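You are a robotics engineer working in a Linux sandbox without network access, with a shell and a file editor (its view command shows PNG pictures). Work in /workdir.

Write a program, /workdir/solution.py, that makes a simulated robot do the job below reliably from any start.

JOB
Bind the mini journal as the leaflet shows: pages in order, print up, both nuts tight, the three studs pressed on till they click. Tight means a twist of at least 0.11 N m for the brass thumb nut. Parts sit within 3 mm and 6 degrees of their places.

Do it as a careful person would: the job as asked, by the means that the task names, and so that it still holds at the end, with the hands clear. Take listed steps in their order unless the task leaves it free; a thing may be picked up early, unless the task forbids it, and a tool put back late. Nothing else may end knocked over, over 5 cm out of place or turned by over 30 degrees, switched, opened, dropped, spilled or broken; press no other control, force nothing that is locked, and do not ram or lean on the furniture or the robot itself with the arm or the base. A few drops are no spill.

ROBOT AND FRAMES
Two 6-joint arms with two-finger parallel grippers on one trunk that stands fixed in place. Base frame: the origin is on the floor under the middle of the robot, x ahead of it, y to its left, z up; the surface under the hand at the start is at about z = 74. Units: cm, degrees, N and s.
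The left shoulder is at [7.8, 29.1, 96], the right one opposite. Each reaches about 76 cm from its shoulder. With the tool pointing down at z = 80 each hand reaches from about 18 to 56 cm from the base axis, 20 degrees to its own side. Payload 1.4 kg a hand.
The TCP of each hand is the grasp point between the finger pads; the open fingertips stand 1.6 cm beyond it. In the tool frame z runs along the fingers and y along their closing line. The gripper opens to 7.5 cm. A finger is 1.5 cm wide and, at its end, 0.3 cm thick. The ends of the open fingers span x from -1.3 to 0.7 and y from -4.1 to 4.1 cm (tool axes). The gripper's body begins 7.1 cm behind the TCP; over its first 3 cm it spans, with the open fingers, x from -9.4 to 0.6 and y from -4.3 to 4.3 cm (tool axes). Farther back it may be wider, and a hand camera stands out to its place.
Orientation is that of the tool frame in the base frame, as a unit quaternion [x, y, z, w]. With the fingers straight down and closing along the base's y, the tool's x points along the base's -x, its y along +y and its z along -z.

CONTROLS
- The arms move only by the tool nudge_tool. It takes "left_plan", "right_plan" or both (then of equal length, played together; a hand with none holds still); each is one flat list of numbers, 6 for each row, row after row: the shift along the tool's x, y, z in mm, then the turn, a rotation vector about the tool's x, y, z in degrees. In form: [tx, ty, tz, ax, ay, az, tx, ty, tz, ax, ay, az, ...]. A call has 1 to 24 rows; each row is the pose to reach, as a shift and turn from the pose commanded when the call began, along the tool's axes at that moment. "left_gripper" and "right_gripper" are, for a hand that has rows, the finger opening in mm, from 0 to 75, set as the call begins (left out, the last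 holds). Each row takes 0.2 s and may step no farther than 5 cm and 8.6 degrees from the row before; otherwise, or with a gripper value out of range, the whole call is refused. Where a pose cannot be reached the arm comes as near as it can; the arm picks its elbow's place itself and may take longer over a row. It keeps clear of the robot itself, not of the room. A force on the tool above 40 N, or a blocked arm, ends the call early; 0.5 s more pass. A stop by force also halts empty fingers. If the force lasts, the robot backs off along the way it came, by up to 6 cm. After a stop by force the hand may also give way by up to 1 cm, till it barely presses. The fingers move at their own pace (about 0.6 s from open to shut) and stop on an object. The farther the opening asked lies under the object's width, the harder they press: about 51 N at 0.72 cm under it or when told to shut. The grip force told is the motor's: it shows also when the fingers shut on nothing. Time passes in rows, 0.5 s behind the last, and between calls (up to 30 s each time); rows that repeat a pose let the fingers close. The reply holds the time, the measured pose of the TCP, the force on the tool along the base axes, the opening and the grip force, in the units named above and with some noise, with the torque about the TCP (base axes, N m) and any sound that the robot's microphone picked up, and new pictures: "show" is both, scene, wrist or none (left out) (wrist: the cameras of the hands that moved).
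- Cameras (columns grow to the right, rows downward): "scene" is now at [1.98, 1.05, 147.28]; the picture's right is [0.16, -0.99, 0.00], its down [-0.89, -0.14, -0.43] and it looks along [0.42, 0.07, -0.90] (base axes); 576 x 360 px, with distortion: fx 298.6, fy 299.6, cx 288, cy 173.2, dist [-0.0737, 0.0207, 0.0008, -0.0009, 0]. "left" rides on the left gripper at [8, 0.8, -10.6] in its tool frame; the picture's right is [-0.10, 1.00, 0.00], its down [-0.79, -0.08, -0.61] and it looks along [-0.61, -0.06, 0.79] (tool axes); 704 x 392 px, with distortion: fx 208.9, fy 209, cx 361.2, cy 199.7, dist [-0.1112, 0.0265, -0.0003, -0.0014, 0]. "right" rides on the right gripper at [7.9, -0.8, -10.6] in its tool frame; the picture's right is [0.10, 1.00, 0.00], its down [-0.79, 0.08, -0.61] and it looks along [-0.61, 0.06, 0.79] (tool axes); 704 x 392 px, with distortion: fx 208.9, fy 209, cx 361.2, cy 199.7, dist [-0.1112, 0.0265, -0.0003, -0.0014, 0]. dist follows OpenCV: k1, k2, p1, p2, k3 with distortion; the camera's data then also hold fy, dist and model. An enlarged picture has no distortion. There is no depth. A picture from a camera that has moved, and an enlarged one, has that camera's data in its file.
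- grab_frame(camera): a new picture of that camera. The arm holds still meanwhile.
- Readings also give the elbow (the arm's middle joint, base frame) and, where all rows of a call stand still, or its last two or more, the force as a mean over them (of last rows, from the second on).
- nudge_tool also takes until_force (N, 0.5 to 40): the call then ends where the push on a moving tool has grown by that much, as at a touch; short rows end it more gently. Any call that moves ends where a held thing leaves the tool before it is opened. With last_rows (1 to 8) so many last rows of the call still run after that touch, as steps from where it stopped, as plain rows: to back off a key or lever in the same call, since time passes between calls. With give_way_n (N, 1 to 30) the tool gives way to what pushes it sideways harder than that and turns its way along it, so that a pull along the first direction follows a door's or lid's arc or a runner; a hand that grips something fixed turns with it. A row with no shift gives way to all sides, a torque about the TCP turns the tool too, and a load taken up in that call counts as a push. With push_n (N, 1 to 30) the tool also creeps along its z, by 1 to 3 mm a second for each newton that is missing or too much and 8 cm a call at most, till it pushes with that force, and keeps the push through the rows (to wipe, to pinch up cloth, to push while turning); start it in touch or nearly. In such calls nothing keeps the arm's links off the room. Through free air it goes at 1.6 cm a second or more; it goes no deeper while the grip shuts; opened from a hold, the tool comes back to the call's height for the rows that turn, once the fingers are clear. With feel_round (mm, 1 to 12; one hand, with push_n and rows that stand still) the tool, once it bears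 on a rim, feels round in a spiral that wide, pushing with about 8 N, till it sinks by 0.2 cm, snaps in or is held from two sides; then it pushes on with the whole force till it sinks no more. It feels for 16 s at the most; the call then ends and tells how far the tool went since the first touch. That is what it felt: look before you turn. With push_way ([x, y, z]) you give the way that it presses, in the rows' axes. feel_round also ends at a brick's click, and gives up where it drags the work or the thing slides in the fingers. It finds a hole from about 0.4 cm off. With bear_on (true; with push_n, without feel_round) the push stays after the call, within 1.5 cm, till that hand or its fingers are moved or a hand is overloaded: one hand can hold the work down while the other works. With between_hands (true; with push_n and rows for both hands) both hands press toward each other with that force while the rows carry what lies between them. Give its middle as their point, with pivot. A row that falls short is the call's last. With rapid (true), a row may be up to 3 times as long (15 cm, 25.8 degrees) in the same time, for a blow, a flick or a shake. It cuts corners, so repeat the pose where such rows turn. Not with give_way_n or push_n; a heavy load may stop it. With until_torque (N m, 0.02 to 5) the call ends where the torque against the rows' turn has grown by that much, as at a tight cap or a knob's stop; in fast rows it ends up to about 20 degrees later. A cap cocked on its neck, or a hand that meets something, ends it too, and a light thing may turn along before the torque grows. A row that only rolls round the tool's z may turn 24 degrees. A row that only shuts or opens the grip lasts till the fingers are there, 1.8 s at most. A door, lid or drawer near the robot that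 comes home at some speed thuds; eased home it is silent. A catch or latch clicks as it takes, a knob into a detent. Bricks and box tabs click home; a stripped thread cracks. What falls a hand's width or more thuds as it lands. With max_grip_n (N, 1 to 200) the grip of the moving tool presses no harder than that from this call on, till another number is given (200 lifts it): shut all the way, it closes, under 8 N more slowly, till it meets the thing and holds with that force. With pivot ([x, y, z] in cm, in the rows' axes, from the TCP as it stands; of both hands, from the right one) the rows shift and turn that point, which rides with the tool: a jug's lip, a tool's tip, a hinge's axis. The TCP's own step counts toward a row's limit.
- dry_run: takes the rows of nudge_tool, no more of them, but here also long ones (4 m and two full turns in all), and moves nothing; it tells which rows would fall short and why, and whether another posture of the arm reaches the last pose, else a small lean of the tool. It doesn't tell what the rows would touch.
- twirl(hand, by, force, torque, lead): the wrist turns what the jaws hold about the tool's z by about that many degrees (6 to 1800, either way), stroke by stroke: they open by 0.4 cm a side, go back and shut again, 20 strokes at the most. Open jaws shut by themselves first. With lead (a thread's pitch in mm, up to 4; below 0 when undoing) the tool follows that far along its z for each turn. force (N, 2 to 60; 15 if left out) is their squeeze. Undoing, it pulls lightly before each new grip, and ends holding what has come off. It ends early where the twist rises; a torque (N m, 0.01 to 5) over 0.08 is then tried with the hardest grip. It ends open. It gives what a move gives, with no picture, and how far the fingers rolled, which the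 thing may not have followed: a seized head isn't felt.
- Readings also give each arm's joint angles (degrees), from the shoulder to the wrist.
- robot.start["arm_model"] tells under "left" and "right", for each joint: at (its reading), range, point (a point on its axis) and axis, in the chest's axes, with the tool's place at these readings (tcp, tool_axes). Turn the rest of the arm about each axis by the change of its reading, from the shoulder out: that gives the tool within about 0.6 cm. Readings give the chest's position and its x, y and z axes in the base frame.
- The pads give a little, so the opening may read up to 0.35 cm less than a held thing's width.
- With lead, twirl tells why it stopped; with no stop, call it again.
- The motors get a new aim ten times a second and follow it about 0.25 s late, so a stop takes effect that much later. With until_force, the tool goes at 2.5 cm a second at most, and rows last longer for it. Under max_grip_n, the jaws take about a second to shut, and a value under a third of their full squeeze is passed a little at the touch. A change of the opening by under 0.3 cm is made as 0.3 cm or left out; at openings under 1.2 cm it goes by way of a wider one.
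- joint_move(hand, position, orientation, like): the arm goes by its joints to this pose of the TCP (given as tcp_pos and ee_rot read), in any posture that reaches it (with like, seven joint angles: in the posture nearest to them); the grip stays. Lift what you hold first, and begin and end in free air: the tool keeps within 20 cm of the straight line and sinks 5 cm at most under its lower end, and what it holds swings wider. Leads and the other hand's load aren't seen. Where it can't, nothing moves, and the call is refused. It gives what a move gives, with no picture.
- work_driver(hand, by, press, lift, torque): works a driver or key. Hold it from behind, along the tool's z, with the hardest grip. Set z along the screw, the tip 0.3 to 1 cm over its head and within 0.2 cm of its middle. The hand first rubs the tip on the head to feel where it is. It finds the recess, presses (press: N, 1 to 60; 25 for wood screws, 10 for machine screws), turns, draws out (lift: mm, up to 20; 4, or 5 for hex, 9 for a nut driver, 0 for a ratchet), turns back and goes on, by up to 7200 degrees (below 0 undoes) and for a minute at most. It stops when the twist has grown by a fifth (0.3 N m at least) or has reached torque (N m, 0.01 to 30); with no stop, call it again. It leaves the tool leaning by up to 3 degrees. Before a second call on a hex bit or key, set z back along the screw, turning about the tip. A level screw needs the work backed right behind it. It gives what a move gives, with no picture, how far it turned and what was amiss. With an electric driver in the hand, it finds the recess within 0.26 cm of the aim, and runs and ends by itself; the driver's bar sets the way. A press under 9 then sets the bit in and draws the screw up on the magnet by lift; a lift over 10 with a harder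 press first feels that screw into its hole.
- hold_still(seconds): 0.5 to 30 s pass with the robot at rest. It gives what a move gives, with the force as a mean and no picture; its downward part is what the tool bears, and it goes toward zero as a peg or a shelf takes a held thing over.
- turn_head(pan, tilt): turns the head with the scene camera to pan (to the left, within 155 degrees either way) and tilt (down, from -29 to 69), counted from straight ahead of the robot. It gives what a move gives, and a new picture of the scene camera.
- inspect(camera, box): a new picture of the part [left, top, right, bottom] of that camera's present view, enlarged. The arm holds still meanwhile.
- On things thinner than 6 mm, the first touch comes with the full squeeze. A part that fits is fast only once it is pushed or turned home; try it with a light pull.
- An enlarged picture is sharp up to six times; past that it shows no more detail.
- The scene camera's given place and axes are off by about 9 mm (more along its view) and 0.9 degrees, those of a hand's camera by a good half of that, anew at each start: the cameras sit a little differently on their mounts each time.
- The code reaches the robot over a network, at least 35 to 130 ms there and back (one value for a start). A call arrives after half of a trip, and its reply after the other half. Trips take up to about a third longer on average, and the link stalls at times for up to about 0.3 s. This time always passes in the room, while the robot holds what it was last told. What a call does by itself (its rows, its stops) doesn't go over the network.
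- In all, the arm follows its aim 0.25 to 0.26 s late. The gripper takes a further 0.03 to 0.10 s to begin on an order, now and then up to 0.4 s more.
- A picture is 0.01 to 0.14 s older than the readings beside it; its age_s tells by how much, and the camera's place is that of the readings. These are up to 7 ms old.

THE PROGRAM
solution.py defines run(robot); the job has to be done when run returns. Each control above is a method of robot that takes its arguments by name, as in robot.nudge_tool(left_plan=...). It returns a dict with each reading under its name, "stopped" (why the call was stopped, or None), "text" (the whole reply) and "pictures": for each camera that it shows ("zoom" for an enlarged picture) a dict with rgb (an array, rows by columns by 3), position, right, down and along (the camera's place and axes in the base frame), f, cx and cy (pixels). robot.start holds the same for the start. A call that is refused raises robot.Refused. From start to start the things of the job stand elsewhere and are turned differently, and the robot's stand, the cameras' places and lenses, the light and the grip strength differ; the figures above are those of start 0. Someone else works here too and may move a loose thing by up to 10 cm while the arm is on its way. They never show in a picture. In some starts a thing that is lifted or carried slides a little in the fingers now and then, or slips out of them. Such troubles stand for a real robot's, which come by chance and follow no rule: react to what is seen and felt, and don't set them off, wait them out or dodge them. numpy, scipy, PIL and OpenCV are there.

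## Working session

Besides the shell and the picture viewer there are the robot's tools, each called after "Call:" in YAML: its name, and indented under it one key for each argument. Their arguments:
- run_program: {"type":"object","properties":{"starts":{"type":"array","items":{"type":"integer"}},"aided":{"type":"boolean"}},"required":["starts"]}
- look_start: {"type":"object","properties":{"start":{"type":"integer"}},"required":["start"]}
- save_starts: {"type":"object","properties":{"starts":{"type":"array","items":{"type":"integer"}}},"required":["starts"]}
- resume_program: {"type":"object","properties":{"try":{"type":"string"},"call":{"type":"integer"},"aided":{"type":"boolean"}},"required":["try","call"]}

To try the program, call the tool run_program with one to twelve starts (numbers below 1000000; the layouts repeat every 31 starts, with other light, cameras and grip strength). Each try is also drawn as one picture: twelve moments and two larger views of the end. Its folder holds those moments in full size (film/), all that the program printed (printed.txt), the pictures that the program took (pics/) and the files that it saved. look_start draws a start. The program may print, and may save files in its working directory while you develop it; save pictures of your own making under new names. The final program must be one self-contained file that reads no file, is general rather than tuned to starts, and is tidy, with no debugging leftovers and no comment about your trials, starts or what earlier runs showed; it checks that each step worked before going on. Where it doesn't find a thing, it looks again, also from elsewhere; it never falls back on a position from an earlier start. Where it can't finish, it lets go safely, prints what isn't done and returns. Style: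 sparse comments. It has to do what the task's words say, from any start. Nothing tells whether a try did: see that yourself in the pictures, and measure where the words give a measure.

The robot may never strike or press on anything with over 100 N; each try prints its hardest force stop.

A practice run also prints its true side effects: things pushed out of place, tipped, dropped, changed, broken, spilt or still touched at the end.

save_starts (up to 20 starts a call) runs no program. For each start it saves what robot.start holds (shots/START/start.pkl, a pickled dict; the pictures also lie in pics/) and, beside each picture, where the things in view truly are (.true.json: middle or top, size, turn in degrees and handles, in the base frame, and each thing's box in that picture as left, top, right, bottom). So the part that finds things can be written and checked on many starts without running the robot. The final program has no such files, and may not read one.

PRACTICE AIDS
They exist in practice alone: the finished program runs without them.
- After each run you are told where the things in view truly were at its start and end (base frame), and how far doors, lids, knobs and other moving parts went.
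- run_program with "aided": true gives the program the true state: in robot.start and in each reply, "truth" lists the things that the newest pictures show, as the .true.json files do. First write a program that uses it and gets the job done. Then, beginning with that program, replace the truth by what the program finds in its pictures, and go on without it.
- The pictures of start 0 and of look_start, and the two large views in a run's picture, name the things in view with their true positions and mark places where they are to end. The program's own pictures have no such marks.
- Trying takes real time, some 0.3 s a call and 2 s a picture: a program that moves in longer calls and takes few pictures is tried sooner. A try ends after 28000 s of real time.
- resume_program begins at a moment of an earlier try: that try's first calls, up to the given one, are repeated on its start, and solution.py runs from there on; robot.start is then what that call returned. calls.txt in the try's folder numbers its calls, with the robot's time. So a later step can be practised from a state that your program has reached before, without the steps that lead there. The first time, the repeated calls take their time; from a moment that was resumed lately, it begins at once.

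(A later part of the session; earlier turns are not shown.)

Call:
run_program:
  starts: [157,162,166,169,170,171,174,176,181,182,183,179]
  aided: true

```text
start 157: the program ran to its end; ended at 1792 s after 1073 calls; force stops 1, the hardest at 40 N; side effects: none; picture: runs/048_start157/film.png
truly, at the start (base frame, cm): red page middle [35.0, 31.5, 75.8], turned -90.0 degrees; yellow page middle [50.0, -5.4, 75.8], turned -90.0 degrees; blue page middle [50.0, 40.5, 75.8], turned -90.0 degrees; brown page middle [35.0, -14.4, 75.8], turned -90.0 degrees; pink page middle [50.0, 22.5, 75.8], turned -90.0 degrees; green page middle [35.0, 40.6, 75.8], turned -90.0 degrees; orange page middle [35.0, -5.5, 75.8], turned -90.0 degrees; purple page middle [50.0, 31.6, 75.8], turned -90.0 degrees; teal page middle [35.0, 22.5, 75.8], turned -90.0 degrees; rose-printed cover middle [50.0, -14.5, 76.0], turned -90.0 degrees; dark spine strip middle [50.0, -23.0, 75.8], turned -90.0 degrees; red cover stud middle [59.2, 14.8, 74.4], turned -23.0 degrees; green cover stud middle [26.3, 14.2, 74.4], turned -108.0 degrees; blue cover stud middle [45.2, -29.4, 75.3], turned 93.0 degrees; brass thumb nut middle [59.5, -7.1, 74.7], turned 102.0 degrees; brass thumb nut middle [59.3, 5.0, 74.7], turned 133.0 degrees
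truly, at the end (base frame, cm): red page middle [42.5, 8.5, 78.2], turned -90.0 degrees; yellow page middle [42.5, 8.5, 78.4], turned -90.0 degrees; blue page middle [42.5, 8.4, 78.5], turned -91.0 degrees; brown page middle [42.5, 8.5, 78.8], turned -90.0 degrees; pink page middle [42.5, 8.5, 79.0], turned -90.0 degrees; green page middle [42.5, 8.6, 79.1], turned -90.0 degrees; orange page middle [42.5, 8.5, 79.3], turned -90.0 degrees; purple page middle [42.5, 8.6, 79.5], turned -90.0 degrees; teal page middle [42.5, 8.5, 79.6], turned -90.0 degrees; rose-printed cover middle [42.4, 8.5, 80.0], turned -90.0 degrees; dark spine strip middle [42.5, 10.4, 80.0], turned -90.0 degrees; red cover stud middle [46.4, 7.8, 80.7], turned -70.0 degrees; green cover stud middle [42.4, 7.5, 80.4], turned -166.0 degrees; blue cover stud middle [38.8, 7.5, 80.4], turned -128.0 degrees; brass thumb nut middle [61.7, -15.1, 74.7], turned 101.0 degrees; brass thumb nut middle [38.9, 10.4, 80.8], turned 71.0 degrees
Not done: far nut, red stud (the red stud is nowhere to be seen).

start 162: the program ran to its end; ended at 2258 s after 1500 calls; force stops 0; side effects: jn coral is still touched; picture: runs/048_start162/film.png
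truly, at the start (base frame, cm): red page middle [40.0, 36.5, 75.8], turned -90.0 degrees; yellow page middle [55.0, -0.4, 75.8], turned -90.0 degrees; blue page middle [55.0, 45.5, 75.8], turned -90.0 degrees; brown page middle [40.0, -9.5, 75.8], turned -90.0 degrees; pink page middle [55.0, 27.5, 75.8], turned -90.0 degrees; green page middle [40.0, 45.6, 75.8], turned -90.0 degrees; orange page middle [40.0, -0.5, 75.8], turned -90.0 degrees; purple page middle [55.0, 36.6, 75.8], turned -90.0 degrees; teal page middle [40.0, 27.5, 75.8], turned -90.0 degrees; rose-printed cover middle [55.0, -9.5, 76.0], turned -90.0 degrees; dark spine strip middle [55.0, -18.0, 75.8], turned -90.0 degrees; red cover stud middle [40.5, 5.0, 75.3], turned -24.0 degrees; green cover stud middle [57.0, 10.4, 75.3], turned -23.0 degrees; blue cover stud middle [37.1, -23.9, 75.3], turned -8.0 degrees; brass thumb nut middle [64.2, 14.3, 74.7], turned -5.0 degrees; brass thumb nut middle [61.6, 20.1, 75.6], turned -140.0 degrees
truly, at the end (base frame, cm): red page middle [47.4, 13.6, 78.2], turned -90.0 degrees; yellow page middle [47.5, 13.7, 78.4], turned -91.0 degrees; blue page middle [47.4, 13.6, 78.5], turned -91.0 degrees; brown page middle [47.4, 13.6, 78.8], turned -91.0 degrees; pink page middle [47.4, 13.6, 79.0], turned -91.0 degrees; green page middle [47.4, 13.7, 79.1], turned -91.0 degrees; orange page middle [47.4, 13.6, 79.3], turned -91.0 degrees; purple page middle [47.5, 13.7, 79.5], turned -91.0 degrees; teal page middle [47.4, 13.6, 79.6], turned -91.0 degrees; rose-printed cover middle [47.4, 13.6, 80.0], turned -91.0 degrees; dark spine strip middle [47.4, 15.5, 80.0], turned -91.0 degrees; red cover stud middle [34.8, 10.0, 75.6], turned 10.0 degrees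; green cover stud middle [47.4, 12.6, 80.4], turned -20.0 degrees; blue cover stud middle [43.8, 12.6, 80.4], turned 36.0 degrees; brass thumb nut middle [43.9, 15.5, 80.8], turned -100.0 degrees; brass thumb nut middle [51.1, 13.8, 80.8], turned 179.0 degrees
CALL LIMIT

start 166: the program ran to its end; ended at 1207 s after 758 calls; force stops 0; side effects: none; picture: runs/048_start166/film.png
truly, at the start (base frame, cm): red page middle [35.0, 31.5, 75.8], turned -90.0 degrees; yellow page middle [50.0, -5.4, 75.8], turned -90.0 degrees; blue page middle [50.0, 40.5, 75.8], turned -90.0 degrees; brown page middle [35.0, -14.4, 75.8], turned -90.0 degrees; pink page middle [50.0, 22.5, 75.8], turned -90.0 degrees; green page middle [35.0, 40.6, 75.8], turned -90.0 degrees; orange page middle [35.0, -5.5, 75.8], turned -90.0 degrees; purple page middle [50.0, 31.6, 75.8], turned -90.0 degrees; teal page middle [35.0, 22.5, 75.8], turned -90.0 degrees; rose-printed cover middle [50.0, -14.5, 76.0], turned -90.0 degrees; dark spine strip middle [50.0, -23.0, 75.8], turned -90.0 degrees; red cover stud middle [32.2, 1.4, 75.3], turned -178.0 degrees; green cover stud middle [26.0, -6.3, 74.4], turned 152.0 degrees; blue cover stud middle [38.5, -23.7, 75.3], turned 46.0 degrees; brass thumb nut middle [46.2, 0.9, 75.6], turned 54.0 degrees; brass thumb nut middle [54.2, 12.2, 75.6], turned 73.0 degrees
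truly, at the end (base frame, cm): red page middle [42.4, 8.5, 78.2], turned -91.0 degrees; yellow page middle [42.5, 8.6, 78.4], turned -91.0 degrees; blue page middle [42.4, 8.6, 78.5], turned -91.0 degrees; brown page middle [42.5, 8.6, 78.8], turned -91.0 degrees; pink page middle [42.4, 8.6, 79.0], turned -91.0 degrees; green page middle [42.5, 8.7, 79.1], turned -91.0 degrees; orange page middle [42.4, 8.6, 79.3], turned -91.0 degrees; purple page middle [42.4, 8.7, 79.5], turned -91.0 degrees; teal page middle [42.4, 8.6, 79.6], turned -91.0 degrees; rose-printed cover middle [42.4, 8.6, 80.0], turned -91.0 degrees; dark spine strip middle [42.4, 10.5, 80.0], turned -91.0 degrees; red cover stud middle [46.0, 7.5, 80.4], turned 132.0 degrees; green cover stud middle [42.4, 7.6, 80.4], turned -106.0 degrees; blue cover stud middle [38.8, 7.6, 80.4], turned 98.0 degrees; brass thumb nut middle [46.1, 10.4, 80.8], turned 40.0 degrees; brass thumb nut middle [38.9, 10.5, 80.8], turned -117.0 degrees
The journal is bound.

start 169: the program ran to its end; ended at 1528 s after 954 calls; force stops 0; side effects: none; picture: runs/048_start169/film.png
truly, at the start (base frame, cm): red page middle [35.0, 36.5, 75.8], turned -90.0 degrees; yellow page middle [50.0, -0.4, 75.8], turned -90.0 degrees; blue page middle [50.0, 45.5, 75.8], turned -90.0 degrees; brown page middle [35.0, -9.4, 75.8], turned -90.0 degrees; pink page middle [50.0, 27.5, 75.8], turned -90.0 degrees; green page middle [35.0, 45.6, 75.8], turned -90.0 degrees; orange page middle [35.0, -0.5, 75.8], turned -90.0 degrees; purple page middle [50.0, 36.6, 75.8], turned -90.0 degrees; teal page middle [35.0, 27.5, 75.8], turned -90.0 degrees; rose-printed cover middle [50.0, -9.5, 76.0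], turned -90.0 degrees; dark spine strip middle [50.0, -18.0, 75.8], turned -90.0 degrees; red cover stud middle [26.3, 10.7, 74.4], turned 22.0 degrees; brass thumb nut middle [59.8, 9.4, 74.7], turned -38.0 degrees; brass thumb nut middle [30.3, 21.0, 75.6], turned -40.0 degrees; journal back board middle [42.5, 13.5, 79.5], turned -90.0 degrees; binding block middle [42.5, 13.5, 76.6], turned -90.0 degrees
truly, at the end (base frame, cm): red page middle [42.4, 13.5, 78.2], turned -90.0 degrees; yellow page middle [42.4, 13.5, 78.4], turned -90.0 degrees; blue page middle [42.5, 13.6, 78.5], turned -90.0 degrees; brown page middle [42.5, 13.6, 78.8], turned -90.0 degrees; pink page middle [42.5, 13.6, 79.0], turned -90.0 degrees; green page middle [42.4, 13.6, 79.1], turned -90.0 degrees; orange page middle [42.5, 13.6, 79.3], turned -90.0 degrees; purple page middle [42.4, 13.6, 79.5], turned -90.0 degrees; teal page middle [42.5, 13.5, 79.6], turned -90.0 degrees; rose-printed cover middle [42.4, 13.5, 80.0], turned -90.0 degrees; dark spine strip middle [42.4, 15.4, 80.0], turned -90.0 degrees; red cover stud middle [46.0, 12.5, 80.4], turned -17.0 degrees; green cover stud middle [42.4, 12.5, 80.4], turned 76.0 degrees; blue cover stud middle [38.8, 12.6, 80.4], turned 67.0 degrees; brass thumb nut middle [46.1, 15.4, 80.8], turned -99.0 degrees; brass thumb nut middle [38.9, 15.4, 80.8], turned -158.0 degrees
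The journal is bound.

start 170: the program ran to its end; ended at 1336 s after 841 calls; force stops 0; side effects: none; picture: runs/048_start170/film.png
truly, at the start (base frame, cm): red page middle [40.0, 31.5, 75.8], turned -90.0 degrees; yellow page middle [55.0, -5.4, 75.8], turned -90.0 degrees; blue page middle [55.0, 40.5, 75.8], turned -90.0 degrees; brown page middle [40.0, -14.4, 75.8], turned -90.0 degrees; pink page middle [55.0, 22.5, 75.8], turned -90.0 degrees; green page middle [40.0, 40.6, 75.8], turned -90.0 degrees; orange page middle [40.0, -5.5, 75.8], turned -90.0 degrees; purple page middle [55.0, 31.6, 75.8], turned -90.0 degrees; teal page middle [40.0, 22.5, 75.8], turned -90.0 degrees; rose-printed cover middle [55.0, -14.5, 76.0], turned -90.0 degrees; dark spine strip middle [55.0, -23.0, 75.8], turned -90.0 degrees; red cover stud middle [58.3, 10.6, 75.3], turned 87.0 degrees; green cover stud middle [57.1, 15.6, 75.3], turned 120.0 degrees; blue cover stud middle [31.6, -20.6, 74.4], turned -142.0 degrees; brass thumb nut middle [56.4, 0.7, 75.6], turned 28.0 degrees; brass thumb nut middle [49.4, 0.8, 75.6], turned 134.0 degrees
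truly, at the end (base frame, cm): red page middle [47.5, 8.6, 78.2], turned -91.0 degrees; yellow page middle [47.5, 8.6, 78.4], turned -91.0 degrees; blue page middle [47.4, 8.6, 78.5], turned -91.0 degrees; brown page middle [47.5, 8.6, 78.8], turned -91.0 degrees; pink page middle [47.5, 8.6, 79.0], turned -91.0 degrees; green page middle [47.5, 8.7, 79.1], turned -91.0 degrees; orange page middle [47.5, 8.6, 79.3], turned -91.0 degrees; purple page middle [47.5, 8.6, 79.5], turned -91.0 degrees; teal page middle [47.5, 8.6, 79.6], turned -91.0 degrees; rose-printed cover middle [47.5, 8.6, 80.0], turned -91.0 degrees; dark spine strip middle [47.5, 10.5, 80.0], turned -91.0 degrees; red cover stud middle [51.0, 7.5, 80.4], turned 42.0 degrees; green cover stud middle [47.4, 7.6, 80.4], turned -80.0 degrees; blue cover stud middle [43.8, 7.6, 80.4], turned -113.0 degrees; brass thumb nut middle [51.1, 10.5, 80.8], turned -41.0 degrees; brass thumb nut middle [43.9, 10.5, 80.8], turned 179.0 degrees
The journal is bound.

start 171: the program ran to its end; ended at 1412 s after 847 calls; force stops 0; side effects: none; picture: runs/048_start171/film.png
truly, at the start (base frame, cm): red page middle [35.0, 21.5, 75.8], turned -90.0 degrees; yellow page middle [50.0, -15.4, 75.8], turned -90.0 degrees; blue page middle [50.0, 30.5, 75.8], turned -90.0 degrees; brown page middle [35.0, -24.5, 75.8], turned -90.0 degrees; pink page middle [50.0, 12.5, 75.8], turned -90.0 degrees; green page middle [35.0, 30.6, 75.8], turned -90.0 degrees; orange page middle [35.0, -15.5, 75.8], turned -90.0 degrees; purple page middle [50.0, 21.6, 75.8], turned -90.0 degrees; teal page middle [35.0, 12.5, 75.8], turned -90.0 degrees; rose-printed cover middle [50.0, -24.5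, 76.0], turned -90.0 degrees; dark spine strip middle [50.0, -33.0, 75.8], turned -90.0 degrees; red cover stud middle [26.0, -12.3, 74.4], turned -34.0 degrees; green cover stud middle [38.3, 5.8, 75.3], turned -10.0 degrees; blue cover stud middle [25.6, -26.0, 74.4], turned 123.0 degrees; brass thumb nut middle [46.7, -9.5, 75.6], turned 105.0 degrees; brass thumb nut middle [56.9, -9.2, 75.6], turned -56.0 degrees
truly, at the end (base frame, cm): red page middle [42.5, -1.6, 78.2], turned -91.0 degrees; yellow page middle [42.5, -1.5, 78.4], turned -91.0 degrees; blue page middle [42.4, -1.5, 78.5], turned -91.0 degrees; brown page middle [42.5, -1.5, 78.8], turned -91.0 degrees; pink page middle [42.5, -1.6, 79.0], turned -91.0 degrees; green page middle [42.5, -1.5, 79.1], turned -91.0 degrees; orange page middle [42.5, -1.5, 79.3], turned -90.0 degrees; purple page middle [42.5, -1.5, 79.5], turned -90.0 degrees; teal page middle [42.5, -1.6, 79.6], turned -90.0 degrees; rose-printed cover middle [42.5, -1.6, 80.0], turned -90.0 degrees; dark spine strip middle [42.5, 0.3, 80.0], turned -91.0 degrees; red cover stud middle [46.1, -2.6, 80.4], turned 37.0 degrees; green cover stud middle [42.5, -2.6, 80.4], turned -77.0 degrees; blue cover stud middle [38.9, -2.5, 80.4], turned 163.0 degrees; brass thumb nut middle [38.9, 0.4, 80.8], turned 105.0 degrees; brass thumb nut middle [46.1, 0.3, 80.8], turned -95.0 degrees
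The journal is bound.

start 174: the program ran to its end; ended at 1473 s after 845 calls; force stops 0; side effects: none; picture: runs/048_start174/film.png
truly, at the start (base frame, cm): red page middle [35.0, 16.5, 75.8], turned -90.0 degrees; yellow page middle [50.0, -20.4, 75.8], turned -90.0 degrees; blue page middle [50.0, 25.5, 75.8], turned -90.0 degrees; brown page middle [35.0, -29.5, 75.8], turned -90.0 degrees; pink page middle [50.0, 7.5, 75.8], turned -90.0 degrees; green page middle [35.0, 25.6, 75.8], turned -90.0 degrees; orange page middle [35.0, -20.5, 75.8], turned -90.0 degrees; purple page middle [50.0, 16.6, 75.8], turned -90.0 degrees; teal page middle [35.0, 7.5, 75.8], turned -90.0 degrees; rose-printed cover middle [50.0, -29.5, 76.0], turned -90.0 degrees; dark spine strip middle [50.0, -38.0, 75.8], turned -90.0 degrees; red cover stud middle [30.2, -7.9, 75.3], turned 104.0 degrees; green cover stud middle [28.7, -12.1, 75.3], turned -49.0 degrees; brass thumb nut middle [52.3, -10.8, 75.6], turned 28.0 degrees; brass thumb nut middle [59.2, -26.0, 74.7], turned -25.0 degrees; journal back board middle [42.5, -6.5, 79.5], turned -90.0 degrees
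truly, at the end (base frame, cm): red page middle [42.4, -6.6, 78.2], turned -90.0 degrees; yellow page middle [42.4, -6.5, 78.4], turned -90.0 degrees; blue page middle [42.5, -6.6, 78.5], turned -90.0 degrees; brown page middle [42.5, -6.5, 78.8], turned -90.0 degrees; pink page middle [42.4, -6.6, 79.0], turned -90.0 degrees; green page middle [42.5, -6.5, 79.1], turned -90.0 degrees; orange page middle [42.5, -6.5, 79.3], turned -90.0 degrees; purple page middle [42.5, -6.5, 79.5], turned -90.0 degrees; teal page middle [42.4, -6.6, 79.6], turned -90.0 degrees; rose-printed cover middle [42.4, -6.6, 80.0], turned -90.0 degrees; dark spine strip middle [42.5, -4.7, 80.0], turned -90.0 degrees; red cover stud middle [46.0, -7.6, 80.4], turned 23.0 degrees; green cover stud middle [42.4, -7.6, 80.4], turned -56.0 degrees; blue cover stud middle [38.8, -7.6, 80.4], turned 134.0 degrees; brass thumb nut middle [51.1, -6.6, 75.7], turned 68.0 degrees; brass thumb nut middle [38.9, -4.7, 80.8], turned -51.0 degrees
Not done: far nut (let go).

start 176: the program ran to its end; ended at 1709 s after 1014 calls; force stops 0; side effects: none; picture: runs/048_start176/film.png
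truly, at the start (base frame, cm): red page middle [40.0, 36.5, 75.8], turned -90.0 degrees; yellow page middle [55.0, -0.4, 75.8], turned -90.0 degrees; blue page middle [55.0, 45.5, 75.8], turned -90.0 degrees; brown page middle [40.0, -9.5, 75.8], turned -90.0 degrees; pink page middle [55.0, 27.5, 75.8], turned -90.0 degrees; green page middle [40.0, 45.6, 75.8], turned -90.0 degrees; orange page middle [40.0, -0.5, 75.8], turned -90.0 degrees; purple page middle [55.0, 36.6, 75.8], turned -90.0 degrees; teal page middle [40.0, 27.5, 75.8], turned -90.0 degrees; rose-printed cover middle [55.0, -9.5, 76.0], turned -90.0 degrees; dark spine strip middle [55.0, -18.0, 75.8], turned -90.0 degrees; red cover stud middle [31.3, -2.6, 74.4], turned -19.0 degrees; green cover stud middle [57.7, 5.0, 75.3], turned 2.0 degrees; blue cover stud middle [34.3, -18.8, 75.3], turned 45.0 degrees; brass thumb nut middle [33.9, 4.8, 75.6], turned -71.0 degrees; brass thumb nut middle [46.2, 5.9, 75.6], turned -120.0 degrees
truly, at the end (base frame, cm): red page middle [47.5, 13.6, 78.2], turned -91.0 degrees; yellow page middle [47.5, 13.6, 78.4], turned -90.0 degrees; blue page middle [47.5, 13.5, 78.5], turned -90.0 degrees; brown page middle [47.5, 13.6, 78.8], turned -90.0 degrees; pink page middle [47.5, 13.6, 79.0], turned -90.0 degrees; green page middle [47.4, 13.7, 79.1], turned -91.0 degrees; orange page middle [47.5, 13.6, 79.3], turned -90.0 degrees; purple page middle [47.4, 13.6, 79.5], turned -90.0 degrees; teal page middle [47.5, 13.6, 79.6], turned -90.0 degrees; rose-printed cover middle [47.4, 13.6, 80.0], turned -90.0 degrees; dark spine strip middle [47.4, 15.5, 80.0], turned -90.0 degrees; red cover stud middle [51.0, 12.6, 80.4], turned -132.0 degrees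; green cover stud middle [47.4, 12.6, 80.4], turned 50.0 degrees; blue cover stud middle [43.8, 12.6, 80.4], turned 167.0 degrees; brass thumb nut middle [51.1, 15.4, 80.8], turned -48.0 degrees; brass thumb nut middle [34.7, 10.0, 75.6], turned -41.0 degrees
Not done: near nut (let go).

start 181: the program ran to its end; ended at 1235 s after 748 calls; force stops 0; side effects: none; picture: runs/048_start181/film.png
truly, at the start (base frame, cm): red page middle [35.0, 36.5, 75.8], turned -90.0 degrees; yellow page middle [50.0, -0.4, 75.8], turned -90.0 degrees; blue page middle [50.0, 45.5, 75.8], turned -90.0 degrees; brown page middle [35.0, -9.4, 75.8], turned -90.0 degrees; pink page middle [50.0, 27.5, 75.8], turned -90.0 degrees; green page middle [35.0, 45.6, 75.8], turned -90.0 degrees; orange page middle [35.0, -0.5, 75.8], turned -90.0 degrees; purple page middle [50.0, 36.6, 75.8], turned -90.0 degrees; teal page middle [35.0, 27.5, 75.8], turned -90.0 degrees; rose-printed cover middle [50.0, -9.5, 76.0], turned -90.0 degrees; dark spine strip middle [50.0, -18.0, 75.8], turned -90.0 degrees; red cover stud middle [26.2, 0.4, 74.4], turned 73.0 degrees; green cover stud middle [25.9, 10.6, 74.4], turned 98.0 degrees; brass thumb nut middle [52.2, 19.7, 75.6], turned -46.0 degrees; brass thumb nut middle [57.3, 9.6, 75.6], turned 59.0 degrees; journal back board middle [42.5, 13.5, 79.5], turned -90.0 degrees
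truly, at the end (base frame, cm): red page middle [42.6, 13.5, 78.2], turned -91.0 degrees; yellow page middle [42.6, 13.5, 78.4], turned -91.0 degrees; blue page middle [42.6, 13.5, 78.5], turned -90.0 degrees; brown page middle [42.6, 13.5, 78.8], turned -90.0 degrees; pink page middle [42.6, 13.5, 79.0], turned -90.0 degrees; green page middle [42.6, 13.6, 79.1], turned -91.0 degrees; orange page middle [42.6, 13.5, 79.3], turned -90.0 degrees; purple page middle [42.6, 13.6, 79.5], turned -90.0 degrees; teal page middle [42.6, 13.5, 79.6], turned -91.0 degrees; rose-printed cover middle [42.6, 13.5, 80.0], turned -90.0 degrees; dark spine strip middle [42.6, 15.3, 80.0], turned -91.0 degrees; red cover stud middle [46.2, 12.4, 80.4], turned 160.0 degrees; green cover stud middle [42.6, 12.5, 80.4], turned 85.0 degrees; blue cover stud middle [39.0, 12.5, 80.4], turned -65.0 degrees; brass thumb nut middle [39.0, 15.5, 80.8], turned -171.0 degrees; brass thumb nut middle [46.2, 15.4, 80.8], turned -2.0 degrees
The journal is bound.

start 182: the program ran to its end; ended at 1639 s after 942 calls; force stops 0; side effects: none; picture: runs/048_start182/film.png
truly, at the start (base frame, cm): red page middle [30.0, 26.5, 75.8], turned -90.0 degrees; yellow page middle [45.0, -10.4, 75.8], turned -90.0 degrees; blue page middle [45.0, 35.5, 75.8], turned -90.0 degrees; brown page middle [30.0, -19.5, 75.8], turned -90.0 degrees; pink page middle [45.0, 17.5, 75.8], turned -90.0 degrees; green page middle [30.0, 35.6, 75.8], turned -90.0 degrees; orange page middle [30.0, -10.5, 75.8], turned -90.0 degrees; purple page middle [45.0, 26.6, 75.8], turned -90.0 degrees; teal page middle [30.0, 17.5, 75.8], turned -90.0 degrees; rose-printed cover middle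 [45.0, -19.5, 76.0], turned -90.0 degrees; dark spine strip middle [45.0, -28.0, 75.8], turned -90.0 degrees; red cover stud middle [33.8, -4.8, 75.3], turned 86.0 degrees; green cover stud middle [21.3, -15.1, 74.4], turned -42.0 degrees; blue cover stud middle [21.4, -29.2, 74.4], turned -66.0 degrees; brass thumb nut middle [54.5, -16.7, 74.7], turned 175.0 degrees; brass thumb nut middle [53.5, -6.0, 74.8], turned 99.0 degrees
truly, at the end (base frame, cm): red page middle [37.5, 3.6, 78.2], turned -91.0 degrees; yellow page middle [37.6, 3.7, 78.4], turned -91.0 degrees; blue page middle [37.5, 3.6, 78.5], turned -91.0 degrees; brown page middle [37.5, 3.6, 78.8], turned -91.0 degrees; pink page middle [37.5, 3.6, 79.0], turned -91.0 degrees; green page middle [37.5, 3.7, 79.1], turned -91.0 degrees; orange page middle [37.5, 3.7, 79.3], turned -91.0 degrees; purple page middle [37.5, 3.7, 79.5], turned -91.0 degrees; teal page middle [37.5, 3.6, 79.6], turned -91.0 degrees; rose-printed cover middle [37.5, 3.6, 80.0], turned -91.0 degrees; dark spine strip middle [37.5, 5.5, 80.0], turned -91.0 degrees; red cover stud middle [41.1, 2.6, 80.4], turned 103.0 degrees; green cover stud middle [37.5, 2.6, 80.4], turned 90.0 degrees; blue cover stud middle [33.9, 2.7, 80.4], turned 74.0 degrees; brass thumb nut middle [41.1, 5.4, 80.8], turned 167.0 degrees; brass thumb nut middle [33.9, 5.5, 80.8], turned -75.0 degrees
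The journal is bound.

start 183: the program ran to its end; ended at 1439 s after 836 calls; force stops 0; side effects: none; picture: runs/048_start183/film.png
truly, at the start (base frame, cm): red page middle [30.0, 31.5, 75.8], turned -90.0 degrees; yellow page middle [45.0, -5.4, 75.8], turned -90.0 degrees; blue page middle [45.0, 40.5, 75.8], turned -90.0 degrees; brown page middle [30.0, -14.5, 75.8], turned -90.0 degrees; pink page middle [45.0, 22.5, 75.8], turned -90.0 degrees; green page middle [30.0, 40.6, 75.8], turned -90.0 degrees; orange page middle [30.0, -5.5, 75.8], turned -90.0 degrees; purple page middle [45.0, 31.6, 75.8], turned -90.0 degrees; teal page middle [30.0, 22.5, 75.8], turned -90.0 degrees; rose-printed cover middle [45.0, -14.5, 76.0], turned -90.0 degrees; dark spine strip middle [45.0, -23.0, 75.8], turned -90.0 degrees; red cover stud middle [25.1, 14.8, 75.3], turned 97.0 degrees; green cover stud middle [51.5, 0.3, 75.3], turned -119.0 degrees; blue cover stud middle [22.6, -23.4, 75.3], turned 116.0 degrees; brass thumb nut middle [47.3, 8.5, 75.6], turned -176.0 degrees; brass thumb nut middle [23.0, 6.8, 75.6], turned -81.0 degrees
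truly, at the end (base frame, cm): red page middle [37.5, 8.6, 78.2], turned -91.0 degrees; yellow page middle [37.4, 8.7, 78.4], turned -91.0 degrees; blue page middle [37.4, 8.6, 78.5], turned -91.0 degrees; brown page middle [37.5, 8.6, 78.8], turned -91.0 degrees; pink page middle [37.4, 8.6, 79.0], turned -91.0 degrees; green page middle [37.4, 8.7, 79.1], turned -91.0 degrees; orange page middle [37.4, 8.6, 79.3], turned -91.0 degrees; purple page middle [37.4, 8.7, 79.5], turned -91.0 degrees; teal page middle [37.4, 8.6, 79.6], turned -91.0 degrees; rose-printed cover middle [37.4, 8.6, 80.0], turned -91.0 degrees; dark spine strip middle [37.4, 10.5, 80.0], turned -91.0 degrees; red cover stud middle [41.0, 7.5, 80.4], turned 124.0 degrees; green cover stud middle [37.4, 7.6, 80.4], turned -5.0 degrees; blue cover stud middle [33.8, 7.6, 80.4], turned 76.0 degrees; brass thumb nut middle [33.9, 10.5, 80.8], turned 158.0 degrees; brass thumb nut middle [41.1, 10.4, 81.3], turned -29.0 degrees
Not done: far nut (the far nut isn't where it was expected).

start 179: the program ran to its end; ended at 1093 s after 672 calls; force stops 0; side effects: none; picture: runs/048_start179/film.png
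truly, at the start (base frame, cm): red page middle [35.0, 31.5, 75.8], turned -90.0 degrees; yellow page middle [50.0, -5.4, 75.8], turned -90.0 degrees; blue page middle [50.0, 40.5, 75.8], turned -90.0 degrees; brown page middle [35.0, -14.4, 75.8], turned -90.0 degrees; pink page middle [50.0, 22.5, 75.8], turned -90.0 degrees; green page middle [35.0, 40.6, 75.8], turned -90.0 degrees; orange page middle [35.0, -5.5, 75.8], turned -90.0 degrees; purple page middle [50.0, 31.6, 75.8], turned -90.0 degrees; teal page middle [35.0, 22.5, 75.8], turned -90.0 degrees; rose-printed cover middle [50.0, -14.5, 76.0], turned -90.0 degrees; dark spine strip middle [50.0, -23.0, 75.8], turned -90.0 degrees; red cover stud middle [30.5, 3.1, 75.3], turned -180.0 degrees; green cover stud middle [26.4, 7.1, 74.4], turned -166.0 degrees; brass thumb nut middle [27.6, 15.3, 75.6], turned 106.0 degrees; brass thumb nut middle [60.0, 13.9, 74.7], turned -28.0 degrees; journal back board middle [42.5, 8.5, 79.5], turned -90.0 degrees
truly, at the end (base frame, cm): red page middle [42.5, 8.5, 78.2], turned -91.0 degrees; yellow page middle [42.4, 8.6, 78.4], turned -91.0 degrees; blue page middle [42.4, 8.5, 78.5], turned -91.0 degrees; brown page middle [42.4, 8.5, 78.8], turned -91.0 degrees; pink page middle [42.5, 8.5, 79.0], turned -91.0 degrees; green page middle [42.4, 8.6, 79.1], turned -91.0 degrees; orange page middle [42.4, 8.5, 79.3], turned -91.0 degrees; purple page middle [42.5, 8.6, 79.5], turned -91.0 degrees; teal page middle [42.5, 8.5, 79.6], turned -91.0 degrees; rose-printed cover middle [42.4, 8.5, 80.0], turned -91.0 degrees; dark spine strip middle [42.4, 10.4, 80.0], turned -91.0 degrees; red cover stud middle [46.0, 7.5, 80.4], turned 131.0 degrees; green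 cover stud middle [42.4, 7.5, 80.4], turned 71.0 degrees; blue cover stud middle [38.8, 7.6, 80.4], turned 168.0 degrees; brass thumb nut middle [46.1, 10.4, 80.8], turned 63.0 degrees; brass thumb nut middle [38.9, 10.4, 80.8], turned -101.0 degrees
The journal is bound.
```

```bash
cd /workdir; for s in 166 169 170 171 181 182 179 174 176; do echo "--- $s"; grep -E "SABOT|TROUBLE|REFUSED|no way|no lane|found|came along|calibrate|Trace" runs/048_start$s/dbg.txt | grep -v "let go" | cut -c1-150 | head -14; done
```

```text
--- 166
[168 246] TROUBLE the left hand was stopped: stopped in row 19 (left hand): the held thing left the tool; the commanded pose is now the measured one
[176 255]    found [ 0.28 -1.1  79.37] [0.09 0.02 0.91] [1.71, 1.71, 1.71, 1.71] 0.97 [([42.8, 7.4, 79.3], -89.0, 0)]
[205 294] TROUBLE the left hand was stopped: stopped in row 6 (left hand): the held thing left the tool; the commanded pose is now the measured one
[213 303]    found [ 7.33 23.13 75.84] [ 0.09 -0.16  0.13] [1.58, 1.58, 1.58, 1.58] 0.95 [([49.8, 31.6, 75.8], -90.0, 0)]
[249 353] TROUBLE the left hand was stopped: stopped in row 10 (left hand): the held thing left the tool; the commanded pose is now the measured one
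[257 362]    found [-13.21   5.96  75.07] [-0.29  0.21 -0.29] [1.52, 1.52, 1.52, 1.51] 0.81 [([29.3, 14.4, 75.0], -90.0, 0)]
[299 418] SABOTAGE at cover [  7.69 -23.2   79.31]
[308 432]    found [  7.59 -23.07  75.91] [-0.13  0.   -0.39] [1.73, 1.73, 1.73, 1.73] 0.93 [([50.1, -14.6, 76.0], -90.0, 0)]
--- 169
[76 130] TROUBLE the left hand was stopped: stopped in row 16 (left hand): the held thing left the tool; the commanded pose is now the measured one
[84 140]    found [-10.27  12.65  75.99] [ 0.05 -0.05  0.26] [1.79, 1.79, 1.79, 1.79] 0.96 [([32.2, 26.1, 75.9], -90.0, 0)]
[127 198] TROUBLE the left hand was stopped: stopped in row 8 (left hand): the held thing left the tool; the commanded pose is now the measured one
[135 208]    found [ -9.6  -16.68  76.11] [-0.71 -0.38 -0.15] [1.74, 1.74, 1.74, 1.74] 0.97 [([32.8, -3.2, 76.0], -90.0, 0)]
[167 268] TROUBLE the left hand was stopped: stopped in row 17 (left hand): the held thing left the tool; the commanded pose is now the measured one
[175 277]    found [-7.16 -1.36 77.75] [  0.71 -32.57   0.26] [1.72, 1.72, 1.72, 1.72] 0.96 [([35.3, 12.1, 77.8], -90.0, 32)]
[202 316] TROUBLE the left hand was stopped: stopped in row 12 (left hand): the held thing left the tool; the commanded pose is now the measured one
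[210 326]    found [-9.43 10.36 76.27] [-5.06  0.01  0.41] [1.75, 1.75, 1.75, 1.75] 0.98 [([33.0, 23.8, 76.2], -90.0, 5)]
[258 394] TROUBLE the left hand was stopped: stopped in row 24 (left hand): the held thing left the tool; the commanded pose is now the measured one
[266 404]    found [-3.93 -0.98 79.19] [-0.35  0.04 -0.25] [1.88, 1.88, 1.88, 1.88] 0.97 [([38.6, 12.5, 79.1], -90.0, 0)]
[273 415]    no lane [np.float64(108.77841357689077), np.float64(108.67176539219273), np.float64(127.95966544756402), 0, np.float64(92.88224815583722)
[357 523] SABOTAGE at teal page [-6.83 -1.32 83.05]
[366 537]    found [-6.71 -1.36 78.5 ] [ -0.   -39.75  -0.35] [1.44, 1.44, 1.44, 1.44] 0.78 [([35.8, 12.1, 78.5], -90.0, 39)]
[395 587] SABOTAGE at cover [  3.85 -20.52  79.08]
--- 170
[296 431] SABOTAGE at spine strip [  2.04 -24.21  79.19]
[305 442]    found [  2.15 -24.26  75.62] [-1.61 -5.93 -0.19] [1.61, 1.61, 1.61, 1.61] 0.85 [([49.6, -15.8, 75.6], -90.0, 6)]
[783 1258] SABOTAGE at red stud [ 9.7   1.67 83.62]
--- 171
[228 370] TROUBLE the right hand was stopped: stopped in row 14 (right hand): the held thing left the tool; the commanded pose is now the measured one
[236 379]    found [-13.25  -1.46  75.07] [-0.35  0.11  0.48] [1.5, 1.5, 1.5, 1.5] 0.79 [([29.2, -3.0, 75.0], -90.0, 0)]
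[247 396] TROUBLE the right hand was stopped: stopped in row 8 (right hand): the held thing left the tool; the commanded pose is now the measured one
[255 406]    found [-13.35  -1.69  75.07] [-0.32  0.19  0.14] [1.54, 1.54, 1.54, 1.54] 0.82 [([29.1, -3.2, 75.0], -90.0, 0)]
[715 1216] TROUBLE the green stud isn't where it was expected
[799 1347] SABOTAGE at red stud [-14.76 -10.37  79.3 ]
--- 181
[181 267] TROUBLE the left hand was stopped: stopped in row 6 (left hand): the held thing left the tool; the commanded pose is now the measured one
[189 278]    found [ 0.05  0.04 79.36] [-0.17 -0.23  0.07] [1.48, 1.47, 1.47, 1.17] 0.88 [([42.5, 13.5, 79.3], -90.0, 0)]
--- 182
[91 174] SABOTAGE at brown page [-11.39  -1.57  82.94]
[100 189]    found [-11.57  -1.52  75.65] [-0.42 -8.38  0.29] [1.74, 1.74, 1.74, 1.74] 0.98 [([25.9, 2.0, 75.6], -90.0, 9)]
[203 339] SABOTAGE at purple page [ 0.19 -0.21 82.85]
[212 354]    found [ 0.07 -0.24 80.38] [19.5  -0.37  0.17] [1.53, 1.53, 1.52, 1.52] 0.87 [([37.5, 3.3, 80.4], -90.0, 21)]
[268 448] SABOTAGE at cover [-13.56  -9.44  79.3 ]
[277 464]    found [-13.58  -9.52  75.35] [ -0.17 -10.04   0.23] [1.76, 1.76, 1.76, 1.76] 1.0 [([23.9, -6.0, 75.5], -90.0, 10)]
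[385 634] TROUBLE the fingers can't get at the near nut
[406 665] TROUBLE the fingers can't get at the near nut
[427 697] TROUBLE the fingers can't get at the near nut
[598 1043] SABOTAGE at far nut [ 15.86 -20.34  79.06]
--- 179
--- 174
[138 234] TROUBLE the left hand was stopped: stopped in row 11 (left hand): the held thing left the tool; the commanded pose is now the measured one
[146 244]    found [-8.48  9.79 75.79] [14.19 -0.33  2.17] [1.85, 1.85, 1.85, 1.85] 0.98 [([34.0, 3.3, 75.7], -88.0, 14)]
[146 244] == pink page inf no way
[160 268]    found [-8.44  9.44 75.72] [12.65 -0.27  2.66] [1.87, 1.87, 1.87, 1.87] 1.0 [([34.0, 2.9, 75.7], -87.0, 13)]
[160 268] == pink page inf no way
[174 292]    found [-8.44  9.26 75.69] [12.15 -0.24  2.21] [1.87, 1.87, 1.87, 1.87] 1.0 [([34.0, 2.8, 75.6], -88.0, 12)]
[174 292] == pink page inf no way
[188 316]    found [-8.46  9.04 75.64] [11.64 -0.22  1.54] [1.86, 1.86, 1.86, 1.86] 1.0 [([34.0, 2.5, 75.6], -88.0, 12)]
[188 316] == pink page inf no way
[202 340]    found [-8.3   9.2  75.69] [10.06 -0.74  8.29] [1.87, 1.87, 1.87, 1.87] 1.0 [([34.2, 2.7, 75.6], -82.0, 11)]
[229 389] TROUBLE the right hand was stopped: stopped in row 15 (right hand): the held thing left the tool; the commanded pose is now the measured one
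[237 399]    found [-12.18  -0.91  75.97] [-0.15 -3.13  0.26] [1.78, 1.78, 1.78, 1.78] 1.0 [([30.3, -7.4, 75.9], -90.0, 3)]
[274 452] SABOTAGE at green page [-13.54  -1.25  82.97]
[285 476]    found [-13.73  -1.27  75.75] [  0.14 -18.33   0.95] [1.8, 1.8, 1.8, 1.8] 0.96 [([28.8, -7.8, 75.7], -89.0, 18)]
--- 176
[37 79] SABOTAGE at red page [-11.29  13.86  79.39]
[46 94]    found [-11.25  13.94  76.  ] [-0.14 -0.17  0.2 ] [1.79, 1.79, 1.79, 1.79] 0.99 [([36.2, 27.4, 75.9], -90.0, 0)]
[54 110] TROUBLE the fingers missed the red page
[64 125] TROUBLE the fingers missed the red page
[74 140] TROUBLE the fingers missed the red page
[84 156] TROUBLE the fingers missed the red page
[139 227] SABOTAGE at yellow page [-11.46  -1.27  82.79]
[148 242]    found [-11.44  -1.43  75.57] [-0.13 -8.48 -0.08] [1.8, 1.8, 1.8, 1.8] 1.0 [([36.0, 12.0, 75.5], -90.0, 9)]
[244 370] SABOTAGE at green page [-12.21  13.76  79.23]
[253 384]    found [-12.21  13.86  75.99] [-0.39  0.06  0.06] [1.79, 1.79, 1.79, 1.79] 0.92 [([35.3, 27.3, 75.9], -90.0, 0)]
[296 444] SABOTAGE at orange page [-13.49  -3.27  82.2 ]
[305 459]    found [-13.5   -3.37  75.05] [-0.19 -0.04 -0.33] [1.75, 1.75, 1.75, 1.75] 1.0 [([34.0, 10.1, 75.0], -90.0, 0)]
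[463 712] SABOTAGE at near nut [-3.5   1.98 83.94]
[490 765] TROUBLE the near nut isn't where it was expected
```

```bash
cd /workdir && for s in 157 162 183; do echo "--- $s"; grep -E "SABOT|TROUBLE|REFUSED|no way|no lane|found|came along|calibrate|Trace|DONE.*(nut|stud)" runs/048_start$s/dbg.txt | grep -v "let go" | cut -c1-150 | head -42; done
```

```text
--- 157
[184 273] SABOTAGE at purple page [-3.91 15.48 79.33]
[193 287]    found [-3.87 15.6  76.  ] [-0.55 -0.08  0.38] [1.64, 1.64, 1.64, 1.64] 0.98 [([38.6, 24.1, 75.9], -90.0, 0)]
[202 301] TROUBLE the left hand was stopped: stopped in row 5 (left hand): the held thing left the tool; the commanded pose is now the measured one
[210 310]    found [-4.34 14.83 76.  ] [-0.13 -0.06  0.08] [1.59, 1.59, 1.59, 1.59] 0.95 [([38.1, 23.3, 75.9], -90.0, 0)]
[507 677] TROUBLE the near nut doesn't go onto the post
[632 932] DONE near nut
[642 960] TROUBLE the far nut isn't where it was expected
[654 982] TROUBLE the far nut isn't where it was expected
[669 1016] TROUBLE the far nut isn't where it was expected
[696 1077] TROUBLE the far nut isn't where it was expected
[722 1136] TROUBLE the far nut isn't where it was expected
[748 1197] TROUBLE the far nut isn't where it was expected
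[774 1257] TROUBLE the far nut isn't where it was expected
[800 1316] TROUBLE the far nut isn't where it was expected
[819 1344] SABOTAGE at blue stud [  2.25 -10.31  82.67]
[869 1420] DONE blue stud
[885 1442] SABOTAGE at green stud [-12.71  -2.77  80.63]
[932 1502] DONE green stud
[939 1514] TROUBLE the red stud isn't where it was expected
[950 1534] TROUBLE the red stud isn't where it was expected
[961 1554] TROUBLE the red stud isn't where it was expected
[980 1604] TROUBLE the left hand was stopped: stopped in row 21 (left hand): the force on the tool passed its limit at 40 N (the readings are from aft
[994 1624] SABOTAGE at red stud [ 3.6  -1.15 83.69]
[1021 1678] TROUBLE the red stud isn't where it was expected
[1047 1733] TROUBLE the red stud isn't where it was expected
[1069 1782] TROUBLE the red stud is nowhere to be seen
--- 162
[132 198] SABOTAGE at green page [-2.38 -1.61 83.16]
[141 212]    found [-2.27 -1.68 79.18] [-0.51  0.15  0.16] [1.84, 1.84, 1.84, 1.83] 0.93 [([45.2, 11.8, 79.1], -90.0, 0)]
[272 398] TROUBLE the fingers missed the cover
[352 522] TROUBLE the near nut isn't where it was expected
[375 572] SABOTAGE at near nut [ 4.8   0.82 84.06]
[388 594] TROUBLE the near nut isn't where it was expected
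[405 622] TROUBLE the near nut isn't where it was expected
[450 715] TROUBLE the fingers missed the near nut
[469 749] TROUBLE the fingers missed the near nut
[619 1038] DONE near nut
[622 1043] TROUBLE the far nut isn't where it was expected
[648 1101] TROUBLE the far nut isn't where it was expected
[674 1159] TROUBLE the far nut isn't where it was expected
[700 1216] TROUBLE the far nut isn't where it was expected
[726 1274] TROUBLE the far nut isn't where it was expected
[752 1331] TROUBLE the far nut isn't where it was expected
[778 1388] TROUBLE the far nut isn't where it was expected
[804 1447] TROUBLE the far nut isn't where it was expected
[874 1537] DONE blue stud
[889 1562] TROUBLE the green stud isn't where it was expected
[938 1616] DONE green stud
[960 1646] TROUBLE the peg isn't where it was expected
[1160 1825] TROUBLE the red stud doesn't go onto the peg
[1188 1860] TROUBLE the peg isn't where it was expected
[1216 1895] TROUBLE the peg isn't where it was expected
[1244 1931] TROUBLE the peg isn't where it was expected
[1271 1965] TROUBLE the peg isn't where it was expected
[1298 1999] TROUBLE the peg isn't where it was expected
[1326 2035] TROUBLE the peg isn't where it was expected
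[1354 2070] TROUBLE the peg isn't where it was expected
[1382 2106] TROUBLE the peg isn't where it was expected
[1409 2141] TROUBLE the peg isn't where it was expected
[1438 2178] TROUBLE the peg isn't where it was expected
[1465 2213] TROUBLE the peg isn't where it was expected
[1493 2249] TROUBLE the peg isn't where it was expected
--- 183
[104 186] TROUBLE the left hand was stopped: stopped in row 18 (left hand): the held thing left the tool; the commanded pose is now the measured one
[112 196]    found [-7.25 -1.48 77.86] [ -0.64 -31.41   0.  ] [1.75, 1.75, 1.74, 1.74] 0.96 [([30.3, 7.0, 77.8], -90.0, 32)]
[247 394] SABOTAGE at teal page [-2.27 -1.33 83.  ]
[256 409]    found [-2.28 -1.45 79.65] [ 0.5  -0.18  0.12] [1.51, 1.51, 1.51, 1.51] 0.79 [([35.2, 7.0, 79.6], -90.0, 0)]
[284 454] SABOTAGE at cover [-13.29  -8.99  80.93]
[293 470]    found [-13.23  -8.98  75.4 ] [ -0.22 -10.     0.69] [1.78, 1.78, 1.78, 1.78] 1.0 [([24.2, -0.5, 75.5], -89.0, 10)]
[478 840] DONE near nut
[492 862] SABOTAGE at far nut [ 3.75  2.11 83.61]
[519 916] TROUBLE the far nut isn't where it was expected
[544 969] TROUBLE the far nut isn't where it was expected
[571 1028] TROUBLE the far nut isn't where it was expected
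[593 1076] TROUBLE the far nut is nowhere to be seen
[618 1128] TROUBLE the far nut isn't where it was expected
[643 1180] TROUBLE the far nut isn't where it was expected
[670 1240] TROUBLE the far nut isn't where it was expected
[747 1335] DONE blue stud
[798 1394] DONE green stud
[835 1434] DONE red stud
```

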